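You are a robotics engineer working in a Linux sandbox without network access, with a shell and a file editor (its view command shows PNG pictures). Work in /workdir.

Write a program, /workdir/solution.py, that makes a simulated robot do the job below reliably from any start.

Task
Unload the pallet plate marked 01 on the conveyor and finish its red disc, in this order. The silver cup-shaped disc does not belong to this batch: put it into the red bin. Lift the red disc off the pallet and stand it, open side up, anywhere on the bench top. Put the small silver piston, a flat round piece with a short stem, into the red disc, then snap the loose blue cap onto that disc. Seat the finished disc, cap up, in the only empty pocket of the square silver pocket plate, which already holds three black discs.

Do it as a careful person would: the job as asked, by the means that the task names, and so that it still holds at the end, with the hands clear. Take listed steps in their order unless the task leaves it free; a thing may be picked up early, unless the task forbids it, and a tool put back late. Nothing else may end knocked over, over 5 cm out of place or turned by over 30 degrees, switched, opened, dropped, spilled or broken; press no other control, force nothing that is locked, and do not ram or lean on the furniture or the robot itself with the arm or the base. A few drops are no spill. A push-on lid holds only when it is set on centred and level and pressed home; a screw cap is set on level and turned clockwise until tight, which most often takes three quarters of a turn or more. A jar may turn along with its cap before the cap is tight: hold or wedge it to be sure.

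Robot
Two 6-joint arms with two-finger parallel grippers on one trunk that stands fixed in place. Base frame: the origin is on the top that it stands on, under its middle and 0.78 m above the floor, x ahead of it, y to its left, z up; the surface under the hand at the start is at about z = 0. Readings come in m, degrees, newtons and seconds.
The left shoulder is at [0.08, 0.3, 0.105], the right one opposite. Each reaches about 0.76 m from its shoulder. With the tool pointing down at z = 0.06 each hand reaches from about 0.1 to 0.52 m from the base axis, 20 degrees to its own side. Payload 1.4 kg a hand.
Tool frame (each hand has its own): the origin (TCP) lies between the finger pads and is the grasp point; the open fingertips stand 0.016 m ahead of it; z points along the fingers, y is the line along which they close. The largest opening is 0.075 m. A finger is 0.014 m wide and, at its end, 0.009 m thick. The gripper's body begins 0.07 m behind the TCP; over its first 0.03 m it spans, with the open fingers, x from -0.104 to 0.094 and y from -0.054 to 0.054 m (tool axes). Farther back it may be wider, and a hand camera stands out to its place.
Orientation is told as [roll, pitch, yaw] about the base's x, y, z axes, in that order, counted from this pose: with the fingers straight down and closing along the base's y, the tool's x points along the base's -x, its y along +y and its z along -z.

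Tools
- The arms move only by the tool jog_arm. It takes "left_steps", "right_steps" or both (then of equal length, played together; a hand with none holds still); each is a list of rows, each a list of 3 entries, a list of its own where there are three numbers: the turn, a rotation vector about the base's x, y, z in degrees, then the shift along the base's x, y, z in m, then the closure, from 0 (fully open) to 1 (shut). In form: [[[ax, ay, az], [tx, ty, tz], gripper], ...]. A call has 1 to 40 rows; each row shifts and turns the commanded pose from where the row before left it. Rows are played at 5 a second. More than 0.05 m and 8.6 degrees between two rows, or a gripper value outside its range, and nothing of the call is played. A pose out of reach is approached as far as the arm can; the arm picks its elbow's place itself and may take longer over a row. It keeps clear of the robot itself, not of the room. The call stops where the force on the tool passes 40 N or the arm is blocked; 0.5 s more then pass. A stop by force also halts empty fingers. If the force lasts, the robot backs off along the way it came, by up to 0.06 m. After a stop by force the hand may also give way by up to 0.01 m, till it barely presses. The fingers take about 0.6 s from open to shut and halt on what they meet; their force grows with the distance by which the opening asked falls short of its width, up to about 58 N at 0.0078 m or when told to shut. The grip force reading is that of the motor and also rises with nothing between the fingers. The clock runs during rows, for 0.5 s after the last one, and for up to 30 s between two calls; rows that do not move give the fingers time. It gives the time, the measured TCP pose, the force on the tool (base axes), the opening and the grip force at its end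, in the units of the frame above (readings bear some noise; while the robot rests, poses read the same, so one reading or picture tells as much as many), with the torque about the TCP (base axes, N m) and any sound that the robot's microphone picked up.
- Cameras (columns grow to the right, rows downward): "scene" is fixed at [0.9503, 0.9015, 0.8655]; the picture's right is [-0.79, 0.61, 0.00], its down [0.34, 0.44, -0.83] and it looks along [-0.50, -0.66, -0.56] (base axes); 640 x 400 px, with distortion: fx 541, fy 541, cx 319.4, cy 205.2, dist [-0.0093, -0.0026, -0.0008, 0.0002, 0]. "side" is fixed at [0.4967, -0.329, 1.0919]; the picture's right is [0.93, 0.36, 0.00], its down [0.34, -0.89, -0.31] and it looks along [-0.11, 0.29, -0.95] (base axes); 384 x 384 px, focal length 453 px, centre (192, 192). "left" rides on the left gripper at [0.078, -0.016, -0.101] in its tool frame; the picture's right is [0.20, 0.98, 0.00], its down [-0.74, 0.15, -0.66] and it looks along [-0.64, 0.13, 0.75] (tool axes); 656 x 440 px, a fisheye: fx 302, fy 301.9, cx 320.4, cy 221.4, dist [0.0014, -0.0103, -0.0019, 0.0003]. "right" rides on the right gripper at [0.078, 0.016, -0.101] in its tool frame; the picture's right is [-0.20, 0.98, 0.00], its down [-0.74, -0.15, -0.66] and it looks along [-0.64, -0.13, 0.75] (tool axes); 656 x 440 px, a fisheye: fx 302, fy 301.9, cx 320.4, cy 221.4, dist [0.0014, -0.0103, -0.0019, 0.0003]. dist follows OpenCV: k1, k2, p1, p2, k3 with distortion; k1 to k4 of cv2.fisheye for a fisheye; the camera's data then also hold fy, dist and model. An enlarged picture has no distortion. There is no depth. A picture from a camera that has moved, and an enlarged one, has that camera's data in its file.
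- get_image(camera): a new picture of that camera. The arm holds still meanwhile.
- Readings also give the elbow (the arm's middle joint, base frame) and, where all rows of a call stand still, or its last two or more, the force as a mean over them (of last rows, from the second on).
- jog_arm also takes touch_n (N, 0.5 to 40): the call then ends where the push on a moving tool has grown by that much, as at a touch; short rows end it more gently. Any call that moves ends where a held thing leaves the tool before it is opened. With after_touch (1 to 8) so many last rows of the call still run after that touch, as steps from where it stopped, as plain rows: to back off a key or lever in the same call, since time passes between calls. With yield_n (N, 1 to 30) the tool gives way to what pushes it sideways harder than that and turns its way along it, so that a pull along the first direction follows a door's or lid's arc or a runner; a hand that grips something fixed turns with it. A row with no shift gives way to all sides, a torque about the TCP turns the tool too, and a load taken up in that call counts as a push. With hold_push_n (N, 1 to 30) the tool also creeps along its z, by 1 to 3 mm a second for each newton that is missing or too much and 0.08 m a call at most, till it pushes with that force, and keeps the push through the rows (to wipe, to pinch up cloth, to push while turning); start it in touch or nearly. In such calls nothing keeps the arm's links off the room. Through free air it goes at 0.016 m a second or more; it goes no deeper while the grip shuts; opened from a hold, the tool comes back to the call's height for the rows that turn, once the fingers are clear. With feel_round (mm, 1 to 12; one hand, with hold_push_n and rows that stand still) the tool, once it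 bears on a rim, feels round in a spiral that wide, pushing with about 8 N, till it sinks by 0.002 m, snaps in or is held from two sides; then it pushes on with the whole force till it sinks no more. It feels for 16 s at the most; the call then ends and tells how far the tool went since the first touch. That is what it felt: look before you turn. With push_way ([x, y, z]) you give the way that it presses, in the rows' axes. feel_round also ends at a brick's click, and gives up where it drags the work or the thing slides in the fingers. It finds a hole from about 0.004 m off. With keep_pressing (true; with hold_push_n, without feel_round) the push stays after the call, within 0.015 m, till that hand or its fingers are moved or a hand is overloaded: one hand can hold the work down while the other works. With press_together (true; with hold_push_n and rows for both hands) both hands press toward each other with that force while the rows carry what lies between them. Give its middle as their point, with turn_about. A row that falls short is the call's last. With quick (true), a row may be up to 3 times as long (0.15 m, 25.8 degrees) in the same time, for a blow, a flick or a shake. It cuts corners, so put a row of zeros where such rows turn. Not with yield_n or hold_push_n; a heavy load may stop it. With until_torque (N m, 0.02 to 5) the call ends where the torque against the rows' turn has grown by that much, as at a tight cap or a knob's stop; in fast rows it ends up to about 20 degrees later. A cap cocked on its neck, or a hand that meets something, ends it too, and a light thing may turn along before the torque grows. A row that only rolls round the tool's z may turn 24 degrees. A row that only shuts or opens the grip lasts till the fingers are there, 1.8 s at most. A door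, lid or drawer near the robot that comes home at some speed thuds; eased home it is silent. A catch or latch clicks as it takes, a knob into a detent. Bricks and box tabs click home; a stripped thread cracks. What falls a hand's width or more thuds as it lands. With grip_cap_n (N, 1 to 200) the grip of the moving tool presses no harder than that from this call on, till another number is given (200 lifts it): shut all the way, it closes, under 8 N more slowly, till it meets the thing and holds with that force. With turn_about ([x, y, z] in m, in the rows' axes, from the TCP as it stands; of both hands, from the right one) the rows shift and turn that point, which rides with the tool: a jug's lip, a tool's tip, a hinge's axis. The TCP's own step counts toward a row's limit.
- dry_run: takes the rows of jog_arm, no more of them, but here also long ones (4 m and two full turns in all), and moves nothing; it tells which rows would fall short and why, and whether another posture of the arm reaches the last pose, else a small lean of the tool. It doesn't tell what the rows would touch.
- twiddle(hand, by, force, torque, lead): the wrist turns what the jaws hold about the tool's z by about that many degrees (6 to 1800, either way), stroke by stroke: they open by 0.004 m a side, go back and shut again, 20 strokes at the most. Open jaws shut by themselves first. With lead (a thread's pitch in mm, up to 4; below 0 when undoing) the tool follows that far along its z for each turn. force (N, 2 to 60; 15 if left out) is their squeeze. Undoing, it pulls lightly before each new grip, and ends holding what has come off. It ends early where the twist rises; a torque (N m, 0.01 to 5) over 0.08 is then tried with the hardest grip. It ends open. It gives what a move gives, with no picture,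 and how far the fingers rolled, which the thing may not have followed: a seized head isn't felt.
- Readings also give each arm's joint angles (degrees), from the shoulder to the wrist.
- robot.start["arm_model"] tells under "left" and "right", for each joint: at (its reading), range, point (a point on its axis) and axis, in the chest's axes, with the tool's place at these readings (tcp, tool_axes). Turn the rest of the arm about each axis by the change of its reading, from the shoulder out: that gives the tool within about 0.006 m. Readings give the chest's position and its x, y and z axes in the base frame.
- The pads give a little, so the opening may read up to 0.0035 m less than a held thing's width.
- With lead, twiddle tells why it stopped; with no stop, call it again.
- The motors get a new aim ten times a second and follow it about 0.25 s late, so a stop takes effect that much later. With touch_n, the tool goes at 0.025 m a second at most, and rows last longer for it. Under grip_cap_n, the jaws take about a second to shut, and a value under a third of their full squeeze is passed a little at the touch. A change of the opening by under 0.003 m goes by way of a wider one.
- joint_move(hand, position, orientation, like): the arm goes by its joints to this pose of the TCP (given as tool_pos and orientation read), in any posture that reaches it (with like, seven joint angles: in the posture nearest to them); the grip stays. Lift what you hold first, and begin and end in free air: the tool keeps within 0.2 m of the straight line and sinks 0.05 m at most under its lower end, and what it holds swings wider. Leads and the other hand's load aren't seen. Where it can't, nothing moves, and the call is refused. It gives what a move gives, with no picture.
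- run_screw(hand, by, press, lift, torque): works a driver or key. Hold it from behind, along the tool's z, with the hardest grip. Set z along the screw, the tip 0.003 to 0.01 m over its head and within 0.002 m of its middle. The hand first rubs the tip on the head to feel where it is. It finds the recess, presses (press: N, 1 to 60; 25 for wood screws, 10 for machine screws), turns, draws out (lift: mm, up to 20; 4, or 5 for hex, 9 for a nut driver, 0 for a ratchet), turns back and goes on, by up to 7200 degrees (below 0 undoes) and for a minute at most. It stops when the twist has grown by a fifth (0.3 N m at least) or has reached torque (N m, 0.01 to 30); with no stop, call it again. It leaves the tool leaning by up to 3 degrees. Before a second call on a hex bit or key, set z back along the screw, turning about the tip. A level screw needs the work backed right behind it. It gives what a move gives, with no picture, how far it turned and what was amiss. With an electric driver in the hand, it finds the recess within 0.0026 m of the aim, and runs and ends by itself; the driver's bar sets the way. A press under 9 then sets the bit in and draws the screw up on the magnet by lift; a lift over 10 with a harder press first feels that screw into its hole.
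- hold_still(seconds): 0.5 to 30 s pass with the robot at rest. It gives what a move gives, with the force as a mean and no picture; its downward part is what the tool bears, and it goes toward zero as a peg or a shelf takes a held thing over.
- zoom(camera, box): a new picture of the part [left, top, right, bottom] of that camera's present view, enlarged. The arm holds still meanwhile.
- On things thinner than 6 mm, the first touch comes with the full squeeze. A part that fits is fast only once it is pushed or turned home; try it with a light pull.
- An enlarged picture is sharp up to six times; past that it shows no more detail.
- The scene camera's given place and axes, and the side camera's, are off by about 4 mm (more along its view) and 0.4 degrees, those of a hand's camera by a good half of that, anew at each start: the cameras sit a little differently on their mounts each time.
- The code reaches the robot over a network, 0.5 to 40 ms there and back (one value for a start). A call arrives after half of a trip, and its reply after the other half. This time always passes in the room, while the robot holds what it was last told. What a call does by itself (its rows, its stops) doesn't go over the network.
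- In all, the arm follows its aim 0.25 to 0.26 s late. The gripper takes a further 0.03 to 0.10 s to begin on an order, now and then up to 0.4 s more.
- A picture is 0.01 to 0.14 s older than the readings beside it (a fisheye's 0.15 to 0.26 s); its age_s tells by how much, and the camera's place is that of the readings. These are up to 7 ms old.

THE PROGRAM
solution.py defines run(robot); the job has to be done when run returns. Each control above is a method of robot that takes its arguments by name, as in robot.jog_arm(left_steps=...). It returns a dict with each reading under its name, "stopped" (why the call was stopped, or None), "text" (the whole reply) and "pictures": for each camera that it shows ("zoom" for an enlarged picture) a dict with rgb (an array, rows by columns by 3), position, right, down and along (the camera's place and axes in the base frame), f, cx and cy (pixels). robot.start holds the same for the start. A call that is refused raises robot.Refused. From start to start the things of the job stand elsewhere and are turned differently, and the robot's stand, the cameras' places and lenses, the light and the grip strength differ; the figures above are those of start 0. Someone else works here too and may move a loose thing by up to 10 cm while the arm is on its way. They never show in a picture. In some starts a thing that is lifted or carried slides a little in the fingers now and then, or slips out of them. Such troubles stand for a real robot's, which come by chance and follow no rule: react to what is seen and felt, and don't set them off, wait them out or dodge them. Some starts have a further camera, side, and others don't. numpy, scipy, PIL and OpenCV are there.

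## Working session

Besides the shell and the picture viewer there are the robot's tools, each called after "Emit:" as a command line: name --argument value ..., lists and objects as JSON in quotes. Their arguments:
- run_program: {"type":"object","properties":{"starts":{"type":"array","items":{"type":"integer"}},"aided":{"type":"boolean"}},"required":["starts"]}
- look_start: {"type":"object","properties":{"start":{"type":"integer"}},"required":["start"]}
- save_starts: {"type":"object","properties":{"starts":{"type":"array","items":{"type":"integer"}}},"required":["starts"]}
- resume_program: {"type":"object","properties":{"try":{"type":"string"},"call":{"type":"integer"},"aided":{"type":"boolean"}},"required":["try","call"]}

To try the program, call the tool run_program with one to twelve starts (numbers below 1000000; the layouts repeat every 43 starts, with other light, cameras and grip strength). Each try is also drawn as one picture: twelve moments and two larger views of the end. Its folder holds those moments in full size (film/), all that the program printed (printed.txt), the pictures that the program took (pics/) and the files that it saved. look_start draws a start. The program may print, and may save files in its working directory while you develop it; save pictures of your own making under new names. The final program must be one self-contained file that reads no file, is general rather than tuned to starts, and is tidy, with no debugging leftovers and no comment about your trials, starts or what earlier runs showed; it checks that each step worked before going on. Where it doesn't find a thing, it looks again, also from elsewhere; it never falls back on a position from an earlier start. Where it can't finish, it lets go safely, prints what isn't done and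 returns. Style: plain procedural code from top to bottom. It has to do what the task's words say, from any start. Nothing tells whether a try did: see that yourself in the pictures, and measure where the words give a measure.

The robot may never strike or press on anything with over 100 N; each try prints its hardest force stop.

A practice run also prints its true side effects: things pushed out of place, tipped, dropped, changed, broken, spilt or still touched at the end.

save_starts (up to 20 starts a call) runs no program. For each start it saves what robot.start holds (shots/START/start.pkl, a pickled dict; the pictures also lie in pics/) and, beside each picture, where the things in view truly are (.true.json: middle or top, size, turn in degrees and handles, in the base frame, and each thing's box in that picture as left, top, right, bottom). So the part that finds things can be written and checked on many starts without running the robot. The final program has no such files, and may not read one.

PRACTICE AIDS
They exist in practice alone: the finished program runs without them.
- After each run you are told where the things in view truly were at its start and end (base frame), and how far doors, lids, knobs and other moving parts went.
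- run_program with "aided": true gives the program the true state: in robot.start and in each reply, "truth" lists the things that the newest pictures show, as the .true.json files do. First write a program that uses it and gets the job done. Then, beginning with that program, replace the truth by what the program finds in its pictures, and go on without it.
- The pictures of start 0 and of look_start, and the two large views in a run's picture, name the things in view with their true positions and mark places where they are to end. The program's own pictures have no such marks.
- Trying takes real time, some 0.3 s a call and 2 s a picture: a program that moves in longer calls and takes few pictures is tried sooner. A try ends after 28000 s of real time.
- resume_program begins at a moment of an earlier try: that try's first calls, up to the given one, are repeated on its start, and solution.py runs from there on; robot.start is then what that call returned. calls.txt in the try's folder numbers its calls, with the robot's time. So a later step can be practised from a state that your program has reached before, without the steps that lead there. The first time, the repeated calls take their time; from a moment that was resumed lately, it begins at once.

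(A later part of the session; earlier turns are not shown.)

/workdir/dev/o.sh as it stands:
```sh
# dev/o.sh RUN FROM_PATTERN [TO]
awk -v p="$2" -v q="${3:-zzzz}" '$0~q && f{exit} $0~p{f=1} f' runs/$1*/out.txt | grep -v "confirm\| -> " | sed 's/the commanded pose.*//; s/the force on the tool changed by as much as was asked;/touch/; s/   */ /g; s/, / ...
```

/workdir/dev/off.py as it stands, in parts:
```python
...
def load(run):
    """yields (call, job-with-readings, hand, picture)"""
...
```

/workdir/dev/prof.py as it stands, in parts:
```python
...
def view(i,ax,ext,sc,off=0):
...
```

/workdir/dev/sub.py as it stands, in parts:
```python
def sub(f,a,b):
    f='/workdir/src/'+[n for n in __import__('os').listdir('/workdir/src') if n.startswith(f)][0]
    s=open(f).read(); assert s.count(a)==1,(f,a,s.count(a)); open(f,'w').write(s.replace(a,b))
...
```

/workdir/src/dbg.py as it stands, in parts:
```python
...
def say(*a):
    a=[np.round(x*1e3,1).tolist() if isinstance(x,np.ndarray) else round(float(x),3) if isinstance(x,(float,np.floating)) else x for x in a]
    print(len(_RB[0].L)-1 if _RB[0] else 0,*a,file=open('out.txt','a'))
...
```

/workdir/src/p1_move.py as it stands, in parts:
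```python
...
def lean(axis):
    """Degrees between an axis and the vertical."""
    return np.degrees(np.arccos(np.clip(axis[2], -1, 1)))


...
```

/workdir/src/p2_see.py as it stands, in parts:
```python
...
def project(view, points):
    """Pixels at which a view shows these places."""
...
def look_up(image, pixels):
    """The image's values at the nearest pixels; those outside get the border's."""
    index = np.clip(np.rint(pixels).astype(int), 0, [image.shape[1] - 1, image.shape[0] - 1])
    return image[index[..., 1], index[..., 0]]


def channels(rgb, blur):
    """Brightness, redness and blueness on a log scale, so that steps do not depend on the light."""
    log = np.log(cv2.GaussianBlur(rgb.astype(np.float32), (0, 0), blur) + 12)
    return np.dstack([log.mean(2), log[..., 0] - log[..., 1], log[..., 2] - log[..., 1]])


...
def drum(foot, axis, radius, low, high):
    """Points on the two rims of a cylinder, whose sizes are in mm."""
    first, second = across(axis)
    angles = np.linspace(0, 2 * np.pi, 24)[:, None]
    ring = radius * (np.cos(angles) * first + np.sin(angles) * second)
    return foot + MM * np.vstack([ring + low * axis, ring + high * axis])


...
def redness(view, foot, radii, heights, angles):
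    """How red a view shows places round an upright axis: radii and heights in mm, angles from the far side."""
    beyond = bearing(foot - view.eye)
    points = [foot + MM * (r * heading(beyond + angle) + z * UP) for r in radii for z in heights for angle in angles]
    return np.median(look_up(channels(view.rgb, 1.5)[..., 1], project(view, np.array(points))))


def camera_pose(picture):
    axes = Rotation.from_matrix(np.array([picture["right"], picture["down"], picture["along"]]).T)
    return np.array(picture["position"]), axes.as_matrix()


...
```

```bash
cd /workdir; cat src/p4_plan.py src/p5_find.py
```

```text
# ---------------------------------------------------------------- planning

def hand_points(width):
    """Points on the outside of a hand that is open this wide, in its tool frame; those of the fingers come first."""
    half = width / MM / 2
    points = [(x, side * (half + y), z) for z, front, thick in FINGER_CUTS for side in (1, -1)
              for x, y in ((7, thick), (7, 0), ((front + 7) / 2, thick), (front, 4))]
    points += [(x, side * (max(wide, half + 31) if wide > 50 else wide), z) for x, z, wide in BODY_CUTS for side in (-1, 0, 1)]
    return MM * np.array(points)


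def room_map(job, cleared=()):
    """For each cell of the bench, its distance from what is not known to be bare; cleared lists (place, radius) to leave out."""
    bare = np.zeros(CELLS.shape[:2], bool)
    for view in job.views:
        pixels, slant = project(view, CELLS), apart(CELLS, view.eye) / view.eye[2]
        bare[(look_up(view.usable, pixels) > 0) & (slant < 1)] = False
        bare |= (look_up(view.bare, pixels) > 0) & (slant < 2.2)
    for place, radius in cleared:
        bare |= apart(CELLS, place) < radius
    return CELL * (ndimage.distance_transform_edt(bare) - ndimage.distance_transform_edt(~bare))


def room_at(room, points):
    return look_up(room, (points - CELLS[0, 0])[..., 1::-1] / CELL)


def headroom(job, points):
    """Least distance of these points from the conveyor, the pallet, the arms' columns and the mast."""
    least = apart(points, STILL).min() - 0.05
    for hand in HANDS:
        least = min(least, np.maximum(apart(points, arm_base(job, hand)) - 0.055, points[:, 2] - 0.15).min())
    if job.pallet:
        local = (points - job.pallet.origin) @ job.pallet.axes
        for low, high in CONVEYOR_BOXES:
            beyond = np.maximum(low - local, local - high)
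            least = min(least, (np.linalg.norm(beyond.clip(0), axis=1) + beyond.max(1).clip(None, 0)).min())
    return least


def tcp_over(foot, axes, tips):
    """The TCP that puts the grip point on the upright through foot, the lowest fingertip corner so high over it."""
    lowest = 0.016 * axes[2, 2] - 0.007 * abs(axes[2, 0])
    return foot - axes @ GRIP_POINT * FLAT + (tips - lowest) * UP


def facing(axes):
    """The level direction in which a hand faces."""
    return unit(np.cross(axes[:, 1], UP))


def tilt_of(axes):
    return np.degrees(np.arcsin(axes[:, 2] @ facing(axes)))


def hover_over(foot, axes):
    """Where a hand waits, and from where its camera sees the place well, before it goes in."""
    if foot[2] > HOVER:
        return tcp_over(foot, axes, 0.045) - 0.06 * facing(axes)
    back = 0.002 * max(0, tilt_of(axes) - 25)
    return tcp_over(foot, axes, 0) * FLAT - back * facing(axes) + HOVER * UP


def risk(job, room, foot, axes, grip):
    """How near a hand that holds a thing at foot comes to anything else: 0 when well clear, 1 at a touch."""
    def nearness(distance):
        return max(0, 1 - distance / 0.015) ** 2

    outside = hand_points(grip.opening) @ axes.T
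    pos = tcp_over(foot, axes, grip.tips)
    points = pos + outside
    aside, height = room_at(room, points), points[:, 2]
    fixed = [hover_over(foot, axes)] if foot[2] > HOVER else [pos, pos + 0.02 * UP, pos + 0.04 * UP, hover_over(foot, axes)]
    return (nearness(np.maximum(aside, height - LOW_CLUTTER).min()) + nearness(height[8 * len(FINGER_CUTS):].min())
            + 0.1 * nearness(np.maximum(aside, height - TALL_CLUTTER).min())
            + nearness(headroom(job, np.vstack([at + outside for at in fixed]))))


def reachable(job, hand, foot, axes, grip):
    return all(inverse(job, hand, pos, axes)[1] > 2 for pos in (tcp_over(foot, axes, grip.tips + 0.02), hover_over(foot, axes)))


def best_stance(job, room, hand, foot, tilt, grip, barred):
    """The cheapest way for a hand at this tilt to face a place, as (cost, axes); None where it cannot get there."""
    arm = foot - arm_base(job, hand)
    options = []
    for twist in range(-105, 106, 15):
        axes = tool_axes(bearing(arm) + twist, tilt)
        if not any(hand == who and apart(foot, where) < 0.005 and np.allclose(axes, how, atol=0.05) for who, where, how in barred):
            options.append((risk(job, room, foot, axes, grip) + 0.003 * abs(twist) + 0.2 * apart(arm, STILL), axes))
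    for cost, axes in sorted(options, key=lambda option: option[0]):
        if reachable(job, hand, foot, axes, grip):
            return cost, axes
    return None


def within_reach(job, hand, pos, axes):
    """Ask the robot whether the hand gets to this pose without meeting the robot's own body."""
    rows = [[np.degrees(turn).tolist(), by.tolist(), 0.0] for turn, by in swing_rows(job, hand, pos, axes, 0.1)]
    return "body" not in job.robot.dry_run(**{hand + "_steps": rows[:40]})["text"]


def choose(job, hands, stops, grip, tilts=ALL_TILTS, favourite=None):
    """The hand, and its axes at each (foot, radius) of stops, that carry a thing upright through them at the least risk."""
    room, barred = room_map(job, stops), []
    for _ in range(8):
        plans = []
        for hand in hands:
            for tilt in tilts:
                stances = [best_stance(job, room, hand, foot, tilt, grip, barred) for foot, _ in stops]
                if all(stances):
                    plans.append(SimpleNamespace(hand=hand, tilt=tilt, axes=[axes for _, axes in stances],
                                                 cost=sum(cost for cost, _ in stances) + 0.006 * abs(tilt - 15)))
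        if not plans:
            return None
        plan = min(plans, key=lambda plan: plan.cost - 0.15 * (plan.hand == favourite))
        blocked = [(plan.hand, foot, axes) for (foot, _), axes in zip(stops, plan.axes)
                   if not within_reach(job, plan.hand, tcp_over(foot, axes, grip.tips), axes)]
        say('plan', plan.hand, plan.tilt, [round(bearing(facing(a)) - bearing(f - arm_base(job, plan.hand))) for a, (f, _) in zip(plan.axes, stops)], plan.cost, 'BLOCKED' if blocked else '')
        if not blocked:
            return plan
        barred += blocked
    return None


def choose_turn(job, name):
    """How to take a tipped disc so that tilting the hand, from plan.tilt to plan.end, turns it toward upright."""
    foot, axis = job.places[name], job.tipped[name]
    lying, room, plans = abs(axis[2]) < 0.5, room_map(job, [(foot, CLEARED[name])]), []
    for hand in HANDS:
        straight = bearing(foot - arm_base(job, hand))
        for yaw in (bearing(axis), bearing(-axis)) if lying else straight + np.arange(-90, 91, 30):
            for tilt in range(-25, 46, 10):
                axes, way = tool_axes(yaw, tilt), np.sign(axis @ heading(yaw) if lying else 10 - tilt)
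                end = np.clip(tilt + 90 * way, -25, 45)
                if abs(end - tilt) >= (50 if lying else 70) and reachable(job, hand, foot, axes, DISC_GRIP):
                    cost = risk(job, room, foot, axes, DISC_GRIP) + 0.3 * (1 - heading(yaw) @ heading(straight)) + 2 * strain(job, hand, foot)
                    plans.append(SimpleNamespace(hand=hand, tilt=tilt, end=end, axes=[axes], cost=cost - 0.01 * abs(end - tilt)))
    return next((plan for plan in sorted(plans, key=lambda plan: plan.cost)[:6]
                 if within_reach(job, plan.hand, tcp_over(foot, plan.axes[0], DISC_GRIP.tips), plan.axes[0])), None)


def strain(job, hand, place):
    """How far a place is outside the ring in which a hand works well with its fingers nearly upright."""
    distance = apart(place, arm_base(job, hand))
    return np.maximum(distance - 0.4, 0.24 - distance).clip(0)


def work_spot(job, hand, tilt, partners):
    """A free place on the bench from which one hand also gets to each of partners, and how this hand faces it."""
    room = room_map(job)
    spots = CELLS[(np.abs(CELLS[..., 0] - 0.3) < 0.14) & (np.abs(CELLS[..., 1]) < 0.45)][::7]
    costs = 15 * (0.08 - room_at(room, spots)).clip(0) + 0.7 * apart(spots, [0.28, 0, 0])
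    for name in partners:
        if name in job.places:
            costs += 4 * np.min([strain(job, who, spots) + strain(job, who, job.places[name]) for who in HANDS], 0)
    options = []
    for _ in range(16):
        spot, cost = spots[costs.argmin()], costs.min()
        costs[apart(spots, spot) < 0.03] = np.inf
        stance = best_stance(job, room, hand, spot, tilt, DISC_GRIP, [])
        if stance and room_at(room, spot) > 0.04:
            options.append((cost + stance[0], spot, stance[1]))
    return min(options, key=lambda option: option[0])[1:] if options else (None, None)


# ------------------------------------------------------------------ finding

def measure(job, hand, name, guess, reach=12, depth=0.06):
    """The foot of a thing that stands upright near guess, from an enlarged picture; None where it does not."""
    shape = SHAPES[name]
    view = close_view(job, hand, guess + MM * shape.height / 2 * UP, MM * (shape.radius + reach + 12))
    return view and measure_in(job, view, name, guess, reach, depth)


def measure_in(job, view, name, guess, reach=12, depth=0.06):
    shape = SHAPES[name]
    if job.held and job.held.hand == view.hand:
        hide_held(job, view)
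    sighting = locate(view, name, guess, reach=reach, depth=depth)
    sight_line = sighting.foot - view.eye
    if 0.4 < sighting.fit < 0.9:
        slope = np.clip((shape.level - sighting.foot[2]) / apart(sight_line, STILL), -0.12, 0.12)
        again = locate(view, name, sighting.foot, unit(UP + slope * unit(sight_line * FLAT)), reach=4, depth=0.03)
        sighting = max(sighting, again, key=lambda one: one.fit)
    show(view, name, sighting, guess)
    height = view.eye[2] + (sighting.foot - view.eye) @ sighting.axis
    if (sighting.fit < LEAST_FIT.get(name, 0.72) or lean(sighting.axis) > 9
            or abs(height - shape.level) > min(0.009 + 0.035 * np.linalg.norm(sight_line), 0.015 if name == "cap" else 1)):
        return None
    if name == "silver disc on the pallet" and abs(apart(sighting.foot, job.places["red disc on the pallet"]) - SEAT_PITCH) > 0.01:
        return None
    calibrate(job, view, sighting, shape.level, 4.0 if name in ("piston", "covered disc") else 0.7 if sighting.fit > 0.9 else 2.0)
    job.places[name], job.close = sighting.foot, view
    job.tipped.pop(name, None)
    say('     ->', sighting.foot, 'offset', job.offset[view.hand].round(1).tolist())
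    return sighting.foot


def measure_tipped(job, hand, name, guess):
    """The place under the middle of a disc that lies on its side or its open end; its axis goes into job.tipped."""
    shape = SHAPES["tipped " + name]
    view = close_view(job, hand, guess + 0.017 * UP, 0.048)
    if not view:
        return None
    fits = []
    for axis in [UP] + [heading(bearing(view.eye - guess) + turn) for turn in range(-75, 76, 30)]:
        fit = locate(view, "tipped " + name, guess + 0.017 * UP - MM * shape.height / 2 * axis, axis, reach=14, depth=0.09, give=15)
        fit.middle = fit.foot + MM * shape.height / 2 * fit.axis
        if abs(lean(fit.axis) - lean(axis)) < 8 and abs(fit.middle[2] - 0.017) < 0.016:
            fits.append(fit)
    best = max(fits, key=lambda fit: fit.fit, default=None)
    if not best or best.fit < 0.65:
        return None
    show(view, "tipped " + name, best, guess, name)
    image = channels(view.rgb, 1.5)
    inner, rim, wall = (look_up(image, project(view, drum(best.foot, best.axis, radius, height, height)))
                        for radius, height in ((13, shape.height), (17.5, shape.height), (10, shape.height / 2)))
    closed = np.percentile(np.abs(inner - rim)[:, 0], 75) < 0.15 and np.median(rim[:, 1]) > 0.5 * wall[:, 1].max()
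    say('   face', np.percentile(np.abs(inner - rim)[:, 0], 75), np.median(rim[:, 1]), wall[:, 1].max(), closed, lean(best.axis))
    if lean(best.axis) < 45 and not closed:
        return None
    job.tipped[name] = -best.axis if closed else best.axis
    job.places[name] = best.middle * FLAT
    return job.places[name]


def confirm(job, view, name, near=None):
    """Measure what the wide view just taken seems to show, if so asked only near a place; tells whether it is the thing."""
    seen = places(job, view, name)
    if near is not None:
        seen = sorted(((score - 2 * apart(place, near), place) for score, place in seen if apart(place, near) < 0.16),
                      key=lambda entry: -entry[0])
    say('confirm', view.hand, name, near, [(round(float(s), 2), (1e3 * p).round().tolist()) for s, p in seen])
    for _, place in seen[:2]:
        if name == "bin":
            job.places[name] = place
            return True
        if measure(job, view.hand, name, place, reach=8, depth=0.12) is not None:
            return True
        if "tipped " + name in SHAPES and not job.held and measure_tipped(job, view.hand, name, place) is not None:
            return True
    return False


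def search(job, names, least=0):
    """Sweep both hand cameras over the bench, at least so many times, until they have shown all these things."""
    for hand in HANDS:
        back_out(job, hand)
        set_opening(job, hand, 0)
    for name in names:
        job.places.pop(name, None)
    for count, bearings in enumerate(SWEEPS, 1):
        play(job, {hand: route_rows(job, hand, *station(job, hand, yaw)) for hand, yaw in zip(HANDS, bearings)})
        for hand in HANDS:
            view = wide_view(job, hand)
            for name in names:
                if name not in job.places:
                    confirm(job, view, name)
        if count >= least and all(name in job.places for name in names):
            return True
    return False


def sight(job, hand, name, axes):
    """Hover over a thing's last place, take a fresh look round, and measure the thing; it is forgotten if it is not near."""
    guess = job.places.pop(name)
    if guess[2] > HOVER:
        arm = guess - arm_base(job, hand)
        travel(job, hand, *station(job, hand, bearing(arm), min(0.44, apart(arm, STILL) - 0.1), 0.29, 43))
    else:
        travel(job, hand, hover_over(guess, axes), axes)
    view = wide_view(job, hand)
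    if name == "silver disc on the pallet":
        confirm(job, view, "red disc on the pallet", job.places["red disc on the pallet"])
    return confirm(job, view, name, guess)


def find(job, name, grip, hands=HANDS, onward=(), tilts=ALL_TILTS):
    """Find and measure a thing, upright, with the hand that suits it best; returns that hand's plan, or None."""
    radius, looked = CLEARED.get(name, 0.03), None
    for _ in range(8):
        if name not in job.places and not search(job, [name]):
            return None
        if name in job.tipped:
            if not turn_over(job, name):
                return None
            looked = None
            continue
        plan = choose(job, hands, [(job.places[name], radius + 0.015 * (looked is None)), *onward], grip, tilts, looked or job.busy)
        if not plan or plan.hand == looked:
            return plan
        looked = plan.hand if sight(job, plan.hand, name, plan.axes[0]) else None
    return None


def find_pallet(job):
    """Measure both discs on the pallet; they also tell where the pallet and the conveyor are in the way."""
    plan = find(job, "red disc on the pallet", DISC_GRIP)
    if not plan or not confirm(job, job.views[-1], "silver disc on the pallet"):
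        return False
    red, silver = job.places["red disc on the pallet"], job.places["silver disc on the pallet"]
    left = unit((red - silver) * FLAT) * np.sign(red[1] - silver[1])
    job.pallet = SimpleNamespace(origin=(red + silver) / 2 * FLAT, axes=np.c_[np.cross(left, UP), left, UP])
    return True
```

```bash
cd /workdir; cat src/p6_hand.py src/p7_steps.py src/p9_job.py; cat dev/x2.py; sh dev/o.sh 021_start14 "tip it" | head -100
```

```text
# ----------------------------------------------------------------- handling

def holding(job):
    """Whether the thing that was taken is still between the fingers."""
    if job.held and abs(opening(job, job.held.hand) - job.held.grip.width + 0.0012) > 0.0035:
        say('LOST', job.held.name, opening(job, job.held.hand))
        job.places.pop(job.held.name, None)
        job.held = None
    return job.held is not None


def held_pose(job):
    pos, axes = pose(job, job.held.hand)
    return pos + axes @ job.held.foot, axes @ job.held.axis


def take(job, plan, name, grip):
    """Pick up a thing that was just measured, and hover with it; tells whether it is in the hand."""
    hand, axes, foot = plan.hand, plan.axes[0], job.places[name]
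    top = 0.04 if name in job.tipped else MM * SHAPES[name].height
    set_opening(job, hand, grip.opening)
    travel(job, hand, hover_over(foot, axes), axes)
    if foot[2] > HOVER:
        closer = measure(job, hand, name, foot, reach=6, depth=0.03)
        foot = foot if closer is None else closer
        settle(job, hand, tcp_over(foot, axes, grip.tips), axes, 0.002)
    else:
        move(job, hand, tcp_over(foot, axes, top + 0.014), axes, step=0.015)
        foot = (measure_tipped if name in job.tipped else measure)(job, hand, name, foot)
        if foot is None:
            return False
        settle(job, hand, tcp_over(foot, axes, top + 0.004), axes)
        if grip.feel is None:
            lower(job, hand, top + 0.004 - grip.tips, force=8, step=0.004, clear=0.012)
        elif lower(job, hand, top + 0.011 - grip.feel, clear=top - grip.feel):
            pos = pose(job, hand)[0]
            say('touch at', pos - tcp_over(foot, axes, grip.feel))
            foot = foot * FLAT + (pos - tcp_over(STILL, axes, grip.feel))[2] * UP
            settle(job, hand, tcp_over(foot, axes, grip.tips), axes, 0.0006)
    squeeze(job, hand, 0, grip_cap_n=grip.force)
    pos, facing_now = pose(job, hand)
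    job.held = SimpleNamespace(name=name.replace(" on the pallet", ""), hand=hand, grip=grip, tilt=plan.tilt,
                               foot=(foot - pos) @ facing_now * [1, 0, 1], axis=UP @ facing_now)
    say('gripped', name, opening(job, hand), job.held.foot)
    if abs(opening(job, hand) - grip.width + 0.0012) > 0.0035:
        job.held = None
        squeeze(job, hand, grip.opening)
    else:
        del job.places[name]
    raise_by(job, hand, 0.015 if foot[2] > HOVER else 0.03)
    move(job, hand, hover_over(foot, axes), axes, step=0.015)
    return holding(job)


def measure_held(job, view, least=0.75):
    """Update how the thing sits in the fingers, if the view shows it clearly."""
    held = job.held
    guess = view.tool_pos + view.tool_axes @ held.foot
    sighting = locate(view, held.name, guess, view.tool_axes @ held.axis, reach=6, depth=0.03, give=3)
    show(view, 'held ' + held.name, sighting, guess, held.name)
    if sighting.fit > least:
        held.foot, held.axis = (sighting.foot - view.tool_pos) @ view.tool_axes, sighting.axis @ view.tool_axes
    return sighting.fit > least


def carry_to(job, foot, axis=UP, tolerance=0.001):
    """Bring the held thing's foot to this place, with its axis as given."""
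    axes = pose(job, job.held.hand)[1]
    now = axes @ job.held.axis
    axes = rotation(unit(np.cross(now, axis)) * np.arccos(min(1, now @ axis))) @ axes
    settle(job, job.held.hand, foot - axes @ job.held.foot, axes, tolerance)


def line_up(job, seat, gap, tolerance, looks=3):
    """Centre the held thing, level, with its foot gap over the foot of seat; tells whether seat is still there."""
    for _ in range(looks):
        carry_to(job, job.places[seat] + gap * UP, tolerance=tolerance)
        if not holding(job):
            return False
        view = close_view(job, job.held.hand, job.places[seat] + (gap / 2 + 0.006) * UP, 0.032 + gap / 2)
        measure_held(job, view, 0.75 if gap > 0.035 else 0.85)
        if measure_in(job, view, seat, job.places[seat]) is None:
            return False
        foot, axis = view.tool_pos + view.tool_axes @ job.held.foot, view.tool_axes @ job.held.axis
        say('line up', foot - job.places[seat], 'lean', lean(axis))
        if apart(foot, job.places[seat]) < tolerance and lean(axis) < 2:
            break
    return True


def bring(job, seat, extra_tilt=0):
    """Carry the held thing to its seat, which may have been moved meanwhile, and hover over it."""
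    held = job.held
    for _ in range(4):
        plan = seat in job.places or search(job, [seat])
        plan = plan and choose(job, [held.hand], [(job.places[seat] + held.grip.over * UP, CLEARED[seat] + 0.015)],
                               held.grip, [held.tilt + extra_tilt])
        if not plan or not holding(job):
            return False
        before = job.places[seat]
        if sight(job, held.hand, seat, tool_axes(bearing(facing(plan.axes[0])), held.tilt)) and apart(job.places[seat], before) < 0.025:
            return holding(job)
    return False


def press(job, hand, force, **options):
    """Push straight down with this force."""
    return play(job, {hand: [(STILL, STILL)] * 10}, hold_push_n=force, push_way=[0, 0, -1], **options)


def release(job, gap=0.006):
    """Open the fingers by gap a side and draw them straight up, clear of the thing."""
    hand, grip = job.held.hand, job.held.grip
    job.held = None
    squeeze(job, hand, grip.width + 2 * gap)
    raise_by(job, hand, 0.035)


def back_out(job, hand):
    """Go up from the bench to the height at which the hands travel."""
    pos, axes = pose(job, hand)
    if pos[2] < HOVER - 0.01:
        move(job, hand, hover_over(pos * FLAT, axes), axes, step=0.015)


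def put_down(job, partners, level=True):
    """Set the held thing on a free place of the bench, handy for partners; tells whether it is seen standing there."""
    hand, name = job.held.hand, job.held.name
    back_out(job, hand)
    for look in (True, False):
        spot, axes = work_spot(job, hand, job.held.tilt, partners)
        say('spot', spot)
        if spot is None:
            return False
        travel(job, hand, hover_over(spot, axes), axes)
        if not holding(job):
            return False
        if look:
            wide_view(job, hand)
    if level:
        measure_held(job, close_view(job, hand, held_pose(job)[0] + 0.01 * UP, 0.04))
    carry_to(job, spot + 0.012 * UP, tolerance=0.003)
    lower(job, hand, 0.026, clear=0.009)
    say('set down', held_pose(job)[0])
    release(job, 0.008)
    job.places[name] = spot
    standing = measure(job, hand, name, spot) is not None
    back_out(job, hand)
    return standing


def turn_over(job, name):
    """Give a tipped disc a turn that lets it drop onto its base or its side; tells whether there was a way to try."""
    plan = choose_turn(job, name)
    if plan and sight(job, plan.hand, name, plan.axes[0]) and name in job.tipped:
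        plan = choose_turn(job, name)
        say('turn', plan and (plan.hand, plan.tilt, plan.end, bearing(facing(plan.axes[0])), plan.cost))
        if plan and take(job, plan, name, DISC_GRIP):
            held = job.held
            middle = held.foot + 0.018 * held.axis
            held.tilt, held.axis = plan.end, UP @ tool_axes(0, plan.end)
            held.foot = middle - 0.024 * held.axis
            del job.tipped[name]
            put_down(job, ["pocket"], level=False)
    return plan is not None and not job.held


def fetch(job, name, grip, seat, tilts=ALL_TILTS):
    """Pick up a thing so that it can go on to seat, by way of a free place where it must; tells whether it is in the hand."""
    for _ in range(2):
        plan = find(job, name, grip, onward=[(job.places[seat] + grip.over * UP, CLEARED[seat] + 0.015)], tilts=tilts)
        if plan and plan.cost < MOST_RISK:
            return take(job, plan, name, grip)
        plan = name in job.places and find(job, name, grip)
        if not plan or not take(job, plan, name, grip) or not put_down(job, [seat]):
            return False
    return False


# -------------------------------------------------------------------- steps

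def discard_silver_disc(job):
    """put the silver disc into the red bin"""
    if not job.pallet and not find_pallet(job) or "bin" not in job.places and not search(job, ["bin"]):
        return False
    hands = [hand for hand in HANDS if apart(job.places["bin"], arm_base(job, hand)) < 0.55] or HANDS
    name = "silver disc on the pallet" if "silver disc on the pallet" in job.places else "silver disc"
    plan = find(job, name, DISC_GRIP, hands)
    if not plan or not take(job, plan, name, DISC_GRIP):
        return False
    hand = plan.hand
    plan = find(job, "bin", DISC_GRIP, [hand], tilts=range(plan.tilt - 20, plan.tilt + 21, 5))
    if not plan or not holding(job):
        return False
    axes = plan.axes[0]
    for _ in range(3):
        middle = job.places["bin"]
        travel(job, hand, hover_over(middle, axes), axes)
        move(job, hand, tcp_over(middle, axes, 0.07), axes, step=0.015)
        if confirm(job, wide_view(job, hand), "bin", middle) and apart(job.places["bin"], middle) < 0.02:
            break
    else:
        return False
    if not holding(job):
        return False
    lower(job, hand, 0.046, force=6, step=0.004, clear=0.035)
    release(job, 0.004)
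    back_out(job, hand)
    return True


def stand_red_disc(job):
    """stand the red disc on the bench"""
    name = "red disc on the pallet" if "red disc on the pallet" in job.places else "red disc"
    plan = find(job, name, DISC_GRIP)
    if plan and name == "red disc":
        return True
    return plan and take(job, plan, name, DISC_GRIP) and put_down(job, ["piston", "cap", "pocket"])


def sunk(job):
    """How far the held part's foot is below the red disc's rim."""
    return job.places["red disc"][2] + 0.025 - held_pose(job)[0][2]


def feel_piston_in(job):
    hand = job.held.hand
    if line_up(job, "red disc", 0.027, 0.0004):
        press(job, hand, 4, feel_round=2.5)


def tip_piston_in(job):
    hand = job.held.hand
    ahead = facing(pose(job, hand)[1])
    rim = job.places["red disc"] + 0.025 * UP
    tipped = np.radians(TIPPING)
    axis = np.cos(tipped) * UP - np.sin(tipped) * ahead
    reach = 0.0145 * (np.cos(tipped) * ahead + np.sin(tipped) * UP)
    carry_to(job, rim - 0.008 * ahead + 0.004 * UP + reach, axis)
    carry_to(job, rim - 0.011 * ahead - 0.002 * UP + reach, axis)
    shift(job, hand, -0.008 * ahead, step=0.001)
    edge = held_pose(job)[0] - reach - pose(job, hand)[0]
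    shift(job, hand, -0.002 * ahead - 0.004 * UP, tipped * np.cross(UP, ahead), step=0.0005, turn_about=edge.tolist(), touch_n=6)
    if sunk(job) < 0.007:
        lower(job, hand, 0.009 - sunk(job), clear=0.002)


def leave_bore(job, hand):
    """Let go of the piston. The fingers have little room in the bore, so they leave it all but shut."""
    job.held = None
    for width in (0.0084, 0.0078, 0.009):
        squeeze(job, hand, 0.012)
        say('opened', opening(job, hand))
        squeeze(job, hand, width)
        raise_by(job, hand, 0.028)
        if measure(job, hand, "red disc", job.places["red disc"]) is not None:
            return
        lower(job, hand, 0.028, step=0.003)


def piston_inside(job):
    """Whether the last close view of the red disc shows its far wall red down to where a grey floor begins."""
    view, foot = job.close, job.places["red disc"]
    rim = redness(view, foot, [17.5], [25], range(0, 360, 20))
    wall = redness(view, foot, [15], range(14, 18), range(-30, 31, 10))
    floor = redness(view, foot, [9, 10, 11], [11], [-80, -70, -60, -50, 50, 60, 70, 80])
    say('inside', rim, wall, floor)
    tru('piston', 'disc')
    return floor < 0.45 * rim < wall


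def inspect_red_disc(job):
    return find(job, "red disc", PISTON_GRIP, tilts=SMALL_TILTS)


def insert_piston(job):
    """put the piston into the red disc"""
    if "piston" not in job.places or "red disc" not in job.places:
        if not inspect_red_disc(job):
            return False
        if piston_inside(job):
            return True
    if not fetch(job, "piston", PISTON_GRIP, "red disc", SMALL_TILTS) or not bring(job, "red disc", TIPPING):
        return False
    hand = job.held.hand
    for way_in in (tip_piston_in, tip_piston_in, feel_piston_in) * 2:
        if not line_up(job, "red disc", 0.055, 0.002, looks=1):
            return False
        way_in(job)
        if not holding(job):
            return False
        say(way_in.__name__, 'sunk', sunk(job) * 1e3)
        tru('piston', 'disc')
        if sunk(job) > 0.004:
            leave_bore(job, hand)
            back_out(job, hand)
            return inspect_red_disc(job) and piston_inside(job)
        raise_by(job, hand, 0.006, step=0.002)
    return False


def set_cap_on(job):
    """Lay the loose cap on the red disc, centred and level, with a first light push."""
    if not fetch(job, "cap", CAP_GRIP, "red disc", SMALL_TILTS) or not bring(job, "red disc"):
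        return False
    if not piston_inside(job):
        job.done.remove(insert_piston)
        return False
    if not line_up(job, "red disc", 0.04, 0.002, looks=1) or not line_up(job, "red disc", 0.028, 0.0006):
        return False
    hand = job.held.hand
    job.snapped = False
    lower(job, hand, 0.012, clear=0.002)
    press(job, hand, 8)
    say('cap sunk', sunk(job) * 1e3, job.snapped)
    tru('piston', 'cap')
    release(job)
    job.places["covered disc"] = job.places.pop("red disc")
    return True


def centre_cap(job, hand, axes):
    """Cap and disc are equally wide, so a light pinch of both from two sides brings the cap to the middle."""
    for twist in (-40, 40):
        turned = rotation(np.radians(twist) * UP) @ axes
        set_opening(job, hand, DISC_GRIP.opening)
        settle(job, hand, tcp_over(job.places["covered disc"], turned, 0.04), turned, 0.002)
        lower(job, hand, 0.025, force=8, step=0.004, clear=0.02)
        squeeze(job, hand, 0, grip_cap_n=10)
        squeeze(job, hand, DISC_GRIP.opening)
        raise_by(job, hand, 0.035)
        measure(job, hand, "covered disc", job.places["covered disc"])


def press_cap_home(job, hand, axes, force):
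    """Push on the middle of the cap with shut fingers."""
    set_opening(job, hand, 0)
    settle(job, hand, tcp_over(job.places["covered disc"] + 0.004 * facing(axes), axes, 0.037), axes, 0.0015)
    lower(job, hand, 0.014, clear=0.004)
    press(job, hand, force)
    say('pressed', job.snapped)
    tru('piston', 'cap')
    raise_by(job, hand, 0.003, step=0.001)
    raise_by(job, hand, 0.03)


def snap_cap(job):
    """snap the loose cap onto the red disc"""
    if "covered disc" not in job.places and "red disc" not in job.places and not search(job, ["covered disc"]):
        return False
    if "red disc" in job.places:
        if not set_cap_on(job):
            return False
        hand = job.busy
        axes = pose(job, hand)[1]
    else:
        plan = find(job, "covered disc", DISC_GRIP, tilts=SMALL_TILTS)
        if not plan:
            return False
        hand, axes = plan.hand, plan.axes[0]
    for force in (15, 20, 30):
        if job.snapped or measure(job, hand, "covered disc", job.places["covered disc"]) is None:
            break
        view, foot = job.close, job.places["covered disc"]
        if redness(view, foot, [17.5], [25], range(-90, 91, 20)) > 0.5 * redness(view, foot, [20], [8, 12], range(140, 221, 20)):
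            job.places["red disc"] = job.places.pop("covered disc")
            return False
        if force > 15 or locate(view, "finished disc", foot, reach=3, depth=0.03).fit < 0.8:
            say('centre cap')
            centre_cap(job, hand, axes)
        press_cap_home(job, hand, axes, force)
    done = job.snapped and measure(job, hand, "finished disc", job.places["covered disc"]) is not None
    tru('piston', 'disc', 'cap')
    back_out(job, hand)
    return done


def seat_disc(job):
    """seat the finished disc in the empty pocket"""
    if not find(job, "pocket", DISC_GRIP):
        return False
    if not fetch(job, "finished disc", DISC_GRIP, "pocket") or not bring(job, "pocket") or not line_up(job, "pocket", 0.036, 0.002, looks=1):
        return False
    hand = job.held.hand
    for _ in range(4):
        if not line_up(job, "pocket", 0.013, 0.0008):
            return False
        lower(job, hand, 0.02, clear=0.01)
        say('in pocket', held_pose(job)[0] - job.places["pocket"])
        tru('piston')
        if held_pose(job)[0][2] < job.places["pocket"][2] + 0.003:
            release(job, 0.004)
            seated = measure(job, hand, "seated disc", job.places["pocket"], reach=6, depth=0.03) is not None
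            tru('piston', 'disc', 'cap')
            back_out(job, hand)
            return seated
    return False


def new_job(robot):
    start = robot.start
    job = SimpleNamespace(
        robot=robot, readings=dict(start), arms=start["arm_model"], chest=np.array(start["chest position"]),
        offset={}, doubt={}, closure={}, mount={}, lens={}, views=[], places={}, tipped={}, held=None, pallet=None,
        done=[], close=None, busy=None, snapped=False)
    for hand in HANDS:
        job.offset[hand], job.doubt[hand], job.closure[hand] = np.zeros(7), np.diag(OFFSET_SPREAD ** 2), 0.0
        pos, axes = read_pose(start, hand)
        eye, facing = camera_pose(start["pictures"][hand])
        job.mount[hand] = (eye - pos) @ axes, axes.T @ facing
        job.lens[hand] = make_view(job, hand, start["pictures"][hand])
    return job


def free_hands(job):
    """Set down what is still held, and lift both hands clear."""
    if holding(job):
        put_down(job, ["red disc"])
    if holding(job):
        lower(job, job.held.hand, held_pose(job)[0][2] + 0.01, step=0.004)
        release(job)
    for hand in HANDS:
        back_out(job, hand)


def run(robot):
    job = new_job(robot)
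    search(job, ["red disc on the pallet", "bin", "pocket", "cap", "piston"], least=2)
    steps = [discard_silver_disc, stand_red_disc, insert_piston, snap_cap, seat_disc]
    failures = []
    while len(job.done) < len(steps):
        step = next(step for step in steps if step not in job.done)
        say('=====', step.__name__)
        if step(job):
            job.done.append(step)
            continue
        free_hands(job)
        failures.append(step)
        if failures.count(step) == TRIES:
            break
    for hand in HANDS:
        park(job, hand)
    for step in steps:
        if step not in job.done:
            print("Not done:", step.__doc__)


def run(robot):
    job = new_job(robot)
    search(job, ["red disc on the pallet", "bin", "pocket"], least=2)
    find_pallet(job)
    stand_red_disc(job)
    for k in range(3):
        say('===== tip it')
        job.tipped["red disc"] = -UP
        plan = choose_turn(job, "red disc")
        say('turn', plan.hand, plan.tilt, plan.end)
        del job.tipped["red disc"]
        sight(job, plan.hand, "red disc", plan.axes[0])
        take(job, plan, "red disc", DISC_GRIP)
        hand = plan.hand
        pos, axes = pose(job, hand)
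        spot, axes = work_spot(job, hand, plan.end, [])
        travel(job, hand, hover_over(spot, axes), axes)
        move(job, hand, hover_over(spot, axes) - [0.06, 0.02, 0.0][k] * UP, axes)
        job.held = None
        squeeze(job, hand, 0.075)
        say('===== recover')
        job.places["red disc"] = spot
        back_out(job, hand)
        say('found', bool(find(job, "red disc", DISC_GRIP)))
        tru('disc')
36 ===== tip it
37 # right hand would fall short: row 18,19,20 (row 18: the arm would meet the other arm; short by 0.003 m and 1.0 degrees; no clear posture reaches the last pose from here; it does with the
37 turn right 45 -25
41 fit r red disc 1.0 [184.1,-51.7,-10.1] ax [2.1,2.7] d [0.1,1.4,-0.0] err [3,-10,-10] 0
44 fit r red disc 0.992 [193.4,-41.0,0.9] ax [0.4,0.2] d [0.5,-0.3,0.3] err [12,1,1] 0
48 gripped red disc 0.039 [15.1,0.0,22.8]
53 ===== recover
55 plan right 15 [0] 0.094 
56 # right hand out of reach,approached as far as the arm can: row 4 (row 4: joint 4 at its end (1 is at the shoulder); short by 0.002 m and 4.0 degrees)
58 fit r red disc 0.735 [233.7,115.9,-0.5] ax [0.5,0.1] d [0.4,-0.9,2.6] err [12,-1,-1] 180
59 # left hand would fall short: row 10,11,12,13 (row 10: the arm would meet the other arm; short by 0.011 m and 2.0 degrees; no clear posture reaches the last pose from here)
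59 plan left 10 [0] 0.085 
63 fit l red disc 0.742 [217.5,121.3,-2.3] ax [0.6,-0.4] d [-1.4,1.7,3.5] err [-5,4,-2] 180
64 plan left 15 [0] 0.066 
64 found True
64 TRUE [('disc',[0.222,0.117,0.013],180)]
64 ===== tip it
65 # right hand would fall short: row 17,18,19,20 (row 17: the arm would meet the other arm; short by 0.028 m and 4.0 degrees; no clear posture reaches the last pose from here; it does with 
65 turn right 45 -25
69 fit r red disc 0.788 [237.3,119.1,1.8] ax [0.2,-0.1] d [2.3,4.6,-2.0] err [15,2,2] 180
72 fit r red disc 0.78 [236.0,117.7,1.0] ax [0.2,0.1] d [-1.0,-0.0,0.7] err [14,1,1] 180
77 gripped red disc 0.039 [15.5,0.0,24.9]
82 ===== recover
84 plan right 15 [0] 0.059 
87 fit r red disc 0.97 [155.2,-19.6,-2.0] ax [0.8,0.1] d [-0.4,0.9,-0.8] err [12,-2,-2] 0
88 plan right 15 [0] 0.06 
88 found True
88 TRUE [('disc',[0.143,-0.018,0.013],0)]
88 ===== tip it
89 # left hand would fall short: row 18,19,20,21 (row 18: the arm would meet the other arm; short by 0.009 m and 2.0 degrees; no clear posture reaches the last pose from here; it does with t
89 turn left 45 -25
93 fit l red disc 0.992 [141.9,-18.1,1.6] ax [0.5,0.3] d [4.1,-12.2,1.6] err [-1,0,2] 0
96 fit l red disc 0.826 [142.4,-16.9,-0.1] ax [1.3,-1.9] d [0.3,-0.7,-0.3] err [-1,1,0] 0
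100 gripped red disc 0.039 [15.4,-0.0,24.5]
105 ===== recover
106 plan left 15 [0] 0.107 
109 fit l red disc 0.78 [357.8,132.2,-1.6] ax [1.0,-0.6] d [-0.9,0.9,0.4] err [-5,5,-2] 180
110 plan left 15 [0] 0.068 
110 found True
110 TRUE [('disc',[0.363,0.127,0.013],180)]
110 real 366.84 cpu 24.189
```

```bash
cd /workdir; cat dev/ov.py dev/off.py dev/sub.py dev/o.sh build.sh; python dev/ov.py 021_start4 58,63,66,74,95,45 3 0.6
```

```text
# overlay of a run's pictures: python dev/ov.py RUN [first last] [cols] [scale]
import sys
exec(open('/workdir/dev/off.py').read())
run=sys.argv[1]; run=run if '/' in run else sorted(glob.glob('/workdir/runs/'+run+'*'))[-1]
sel=sys.argv[2] if len(sys.argv)>2 else '0-9999'
want=set()
for p in sel.split(','):
    a=p.split('-'); want|=set(range(int(a[0]),int(a[-1])+1))
cols=int(sys.argv[3]) if len(sys.argv)>3 else 4; sc=float(sys.argv[4]) if len(sys.argv)>4 else .5
L,EX=pickle.load(open(run+'/log.pkl','rb'))
files=[f for f in sorted(glob.glob(run+'/pics/*.png')) if not os.path.basename(f).startswith('000_')]
ims=[];i=0
for n,(name,k,r) in enumerate(L):
    if name in('get_image','zoom'):
        f=files[i]; i+=1
        if n not in want: continue
        im=cv2.imread(f); txt=f'{n} {k["camera"]}'
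        for c,tag,e in EX:
            if c==n and tag=='fit':
                for p in e['px']: cv2.circle(im,(int(p[0]*8),int(p[1]*8)),10,(0,255,0),-1,cv2.LINE_AA,3)
                txt+=f' {e["label"][:12]} {e["fit"]:.2f}'
        if k['camera'] in HANDS: im=np.ascontiguousarray(im[::-1,::-1])
        cv2.putText(im,txt,(5,24),0,.8,(0,0,0),4); cv2.putText(im,txt,(5,24),0,.8,(0,255,255),2)
        ims.append(im)
tile(ims,cols,'a.png',sc); print(len(ims))
import pickle,glob,json,os,time,sys
for _f in sorted(glob.glob('/workdir/src/p*.py')): exec(compile(open(_f).read(),_f,'exec'))
def say(*a): pass
def keep(*a,**k): pass
def truth(s):
    T={}
    for f in glob.glob(f'/workdir/shots/{s%43}/pics/*.true.json'):
        for t in json.load(open(f))['things']:
            p=np.array(t.get('centre',t.get('top'))); n=t['name']
            if n=='piston': T['piston']=p*FLAT
            if 'second pocket' in n: T['pocket']=p; T['cap']=p*FLAT+[-.097,-.193,0]
            if n=='rejects bin': T['bin']=p*FLAT; T['binyaw']=t['yaw']
            if n=='disc' and p[2]>.1: T.setdefault('d',[]).append(p*FLAT+.149*UP)
    d=sorted(T.pop('d'),key=lambda p:p[1]); T['silver']=d[0]; T['red']=d[-1]
    return T
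def load(run):
    """yields (call, job-with-readings, hand, picture)"""
    L=pickle.load(open(run+'/log.pkl','rb')); L,EX=L if isinstance(L,tuple) else (L,[]); files=sorted(glob.glob(run+'/pics/*.png')); st=dict(L[0][2]); st['pictures']=dict(st['pictures'])
    if 'arm_model' not in st: st=pickle.load(open(f"/workdir/shots/{int(run.split('start')[1])%43}/start.pkl",'rb'))
    else:
        for c in HANDS: st['pictures'][c]=dict(st['pictures'][c],rgb=cv2.imread(run+f'/pics/000_{c}.png')[:,:,::-1])
    job=new_job(SimpleNamespace(start=st)); files=[f for f in files if not os.path.basename(f).startswith('000_')]; out=[]; i=0
    for n,(name,k,r) in enumerate(L):
        if n==0: continue
        job.readings.update({a:b for a,b in r.items() if a.startswith(('left','right'))})
        if name in('get_image','zoom'):
            f=files[i]; i+=1
            if k['camera'] in HANDS:
                pic=dict(list(r['pictures'].values())[0],rgb=cv2.imread(f)[:,:,::-1].copy())
                v=make_view(job,k['camera'],pic); v.call=n; v.file=f; v.truth=r.get('truth'); out.append(v)
    return job,out,L,EX
def wide(v):
    v.slopes=slopes_of(v.rgb,1.1); v.bare=bare_bench(v); return v
def tile(ims,cols,out,sc=1):
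    ims=[cv2.resize(i,None,fx=sc,fy=sc,interpolation=cv2.INTER_AREA) if sc!=1 else i for i in ims]
    H=max(i.shape[0] for i in ims);W=max(i.shape[1] for i in ims)
    ims=[cv2.copyMakeBorder(i,0,H-i.shape[0],0,W-i.shape[1],0) for i in ims]
    while len(ims)%cols: ims.append(np.zeros_like(ims[0]))
    cv2.imwrite('/workdir/tmp/'+out,np.vstack([np.hstack(ims[i:i+cols]) for i in range(0,len(ims),cols)]))
def mm(v): return np.round(np.asarray(v)*1e3).astype(int).tolist()
def wide(v):
    v.slopes=slopes_of(v.rgb,1.1); v.bare=bare_bench(v); v.colour=channels(v.rgb,1.0); v.colour-=np.median(v.colour[(v.bare if v.bare.any() else v.usable)>0],0); return v
def show(*a,**k): pass
def tru(*a): pass
def sub(f,a,b):
    f='/workdir/src/'+[n for n in __import__('os').listdir('/workdir/src') if n.startswith(f)][0]
    s=open(f).read(); assert s.count(a)==1,(f,a,s.count(a)); open(f,'w').write(s.replace(a,b))
def func(f,name,new):
    import re
    f='/workdir/src/'+[n for n in __import__('os').listdir('/workdir/src') if n.startswith(f)][0]
    s=open(f).read(); m=re.search(r'^def '+name+r'\(.*?(?=\n\n\n|\Z)',s,re.S|re.M); assert m,name
    open(f,'w').write((s[:m.start()]+new.strip('\n')+s[m.end():]).replace('\n\n\n\n\n\n','\n\n\n').rstrip('\n')+'\n')
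# dev/o.sh RUN FROM_PATTERN [TO]
awk -v p="$2" -v q="${3:-zzzz}" '$0~q && f{exit} $0~p{f=1} f' runs/$1*/out.txt | grep -v "confirm\| -> " | sed 's/the commanded pose.*//; s/the force on the tool changed by as much as was asked;/touch/; s/   */ /g; s/, /,/g' | cut -c1-190
cd /workdir; cat src/p?_*.py $1 src/dbg.py > solution.py; python -c "import ast;ast.parse(open('solution.py').read())"; python -m pyflakes solution.py 2>/dev/null | grep -v redefinition
6
```

View /workdir/tmp/a.png

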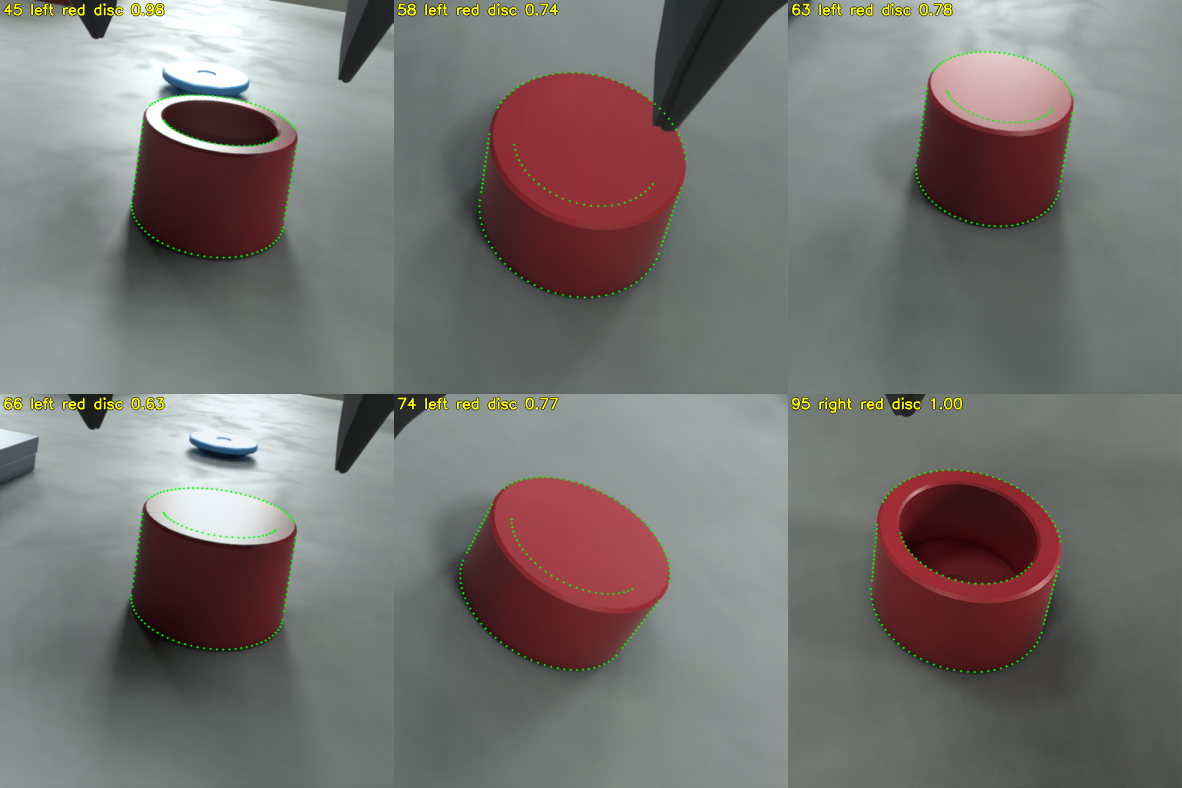

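```bash
cd /workdir; cat > dev/t5.py <<'E'
exec(open('/workdir/dev/off.py').read())
import sys
for run in sorted(glob.glob('/workdir/runs/0[12]*')):
    if int(run.split('/')[-1][:3])<15: continue
    try: job,views,L,EX=load(run)
    except Exception as e: print(run,e); continue
    V={v.call:v for v in views}; out=[]
    for c,tag,e in EX:
        if tag=='fit' and e['label']=='red disc' and c in V and e['fit']>.6:
            v=V[c]; foot=v.eye+v.axes@e['foot']; axis=v.axes@e['axis']
            image=channels(v.rgb,1.5)
            inner,rim=(look_up(image,project(v,drum(foot,axis,r,25,25))) for r in (13.5,17))
            d=np.abs(inner-rim).max(1)
            out.append(f"{c}:{e['fit']:.2f}/{np.percentile(d,40):.2f}/{np.percentile(d,60):.2f}")
    print(run.split('/')[-1],' '.join(out))
E
python dev/t5.py
```

```text
015_start20 
015_start27 
015_start3 
015_start36 
015_start38 
015_start9 
016_start28 
016_start9 55:0.99/0.62/0.81
017_start28 92:0.98/0.61/0.74 97:0.98/0.65/0.70 120:0.99/0.61/0.67 127:0.96/0.45/0.58 129:0.98/0.59/0.67 134:0.99/0.58/0.64
017_start9 64:0.99/0.36/0.50 87:0.98/0.56/0.71 94:0.96/0.51/0.65 100:0.98/0.43/0.61
018_start28 63:0.83/1.12/1.22 88:0.98/0.94/0.99 100:0.99/1.06/1.13 106:0.96/0.64/0.79 108:0.97/0.65/0.80 129:0.80/0.39/0.74 136:0.77/0.05/0.42 139:0.77/0.07/0.48 146:0.85/0.08/0.84 153:0.80/0.08/0.80 159:0.80/0.09/0.47 166:0.94/0.11/0.78 172:0.77/0.08/0.85 179:0.80/0.07/0.83 188:0.94/0.10/0.85 195:0.81/0.06/0.49 202:0.76/0.08/0.76
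018_start9 64:0.99/0.45/0.51 85:0.97/0.53/0.67 96:0.97/0.57/0.72 101:0.92/0.64/0.88 103:0.92/0.64/0.88 126:0.94/0.54/0.70 132:0.76/0.06/0.77 136:0.78/0.12/0.75
/workdir/runs/019_start28 [Errno 2] No such file or directory: '/workdir/runs/019_start28/log.pkl'
020_start28 
020_start3 
021_start14 35:0.98/1.18/1.27 41:1.00/0.39/0.69 44:0.99/0.28/0.42 58:0.73/0.04/0.07 63:0.74/0.02/0.02 69:0.79/0.01/0.01 72:0.78/0.01/0.02 87:0.97/0.52/0.74 93:0.99/1.10/1.29 96:0.83/1.12/1.40 109:0.78/0.01/0.01
021_start4 37:0.99/1.07/1.13 42:0.99/1.30/1.32 45:0.98/1.40/1.64 58:0.74/0.01/0.02 63:0.78/0.02/0.04 66:0.63/0.03/0.07 74:0.77/0.01/0.01 80:0.78/0.01/0.01 83:0.79/0.02/0.03 95:1.00/0.56/0.68
```

```bash
cd /workdir; python - <<'E'
exec(open('/workdir/dev/sub.py').read())
sub('p2','''def camera_pose(picture):''','''def shows_base(view, foot, axis, height):
    """Whether the end of a disc that its axis points to is its base: a plain face, with no bore and no blue cap."""
    image = channels(view.rgb, 1.5)
    inner, rim, edge = (look_up(image, project(view, drum(foot, axis, radius, level, level)))
                        for radius, level in ((13.5, height), (17, height), (20, height - 2)))
    return np.percentile(np.abs(inner - rim).max(1), 70) < 0.15 and np.percentile(edge[:, 2] - edge[:, 1], 75) < 0.2


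def camera_pose(picture):''')
sub('p5','''    if name == "silver disc on the pallet" and abs(''','''    if name == "red disc" and shows_base(view, sighting.foot, sighting.axis, shape.height):
        return None
    if name == "silver disc on the pallet" and abs(''')
sub('p5','''    image = channels(view.rgb, 1.5)
    inner, rim, wall = (look_up(image, project(view, drum(best.foot, best.axis, radius, height, height)))
                        for radius, height in ((13, shape.height), (17.5, shape.height), (10, shape.height / 2)))
    closed = np.percentile(np.abs(inner - rim)[:, 0], 75) < 0.15 and np.median(rim[:, 1]) > 0.5 * wall[:, 1].max()
    say('   face', np.percentile(np.abs(inner - rim)[:, 0], 75), np.median(rim[:, 1]), wall[:, 1].max(), closed, lean(best.axis))
    if lean(best.axis) < 45 and not closed:
        return None
    job.tipped[name] = -best.axis if closed else best.axis
''','''    reversed_end = shows_base(view, best.foot, best.axis, shape.height)
    say('   face', reversed_end, lean(best.axis))
    if lean(best.axis) < 45 and (not reversed_end or name == "silver disc"):
        return None
    job.tipped[name] = -best.axis if reversed_end else best.axis
''')
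sub('p7','''    rim = redness(view, foot, [17.5], [25], range(0, 360, 20))
''','''    rim = max(redness(view, foot, [17.5], [25], range(0, 360, 20)), redness(view, foot, [20], [8, 12], range(140, 221, 20)))
''')
E
sh build.sh
```

```text
(no output)
```

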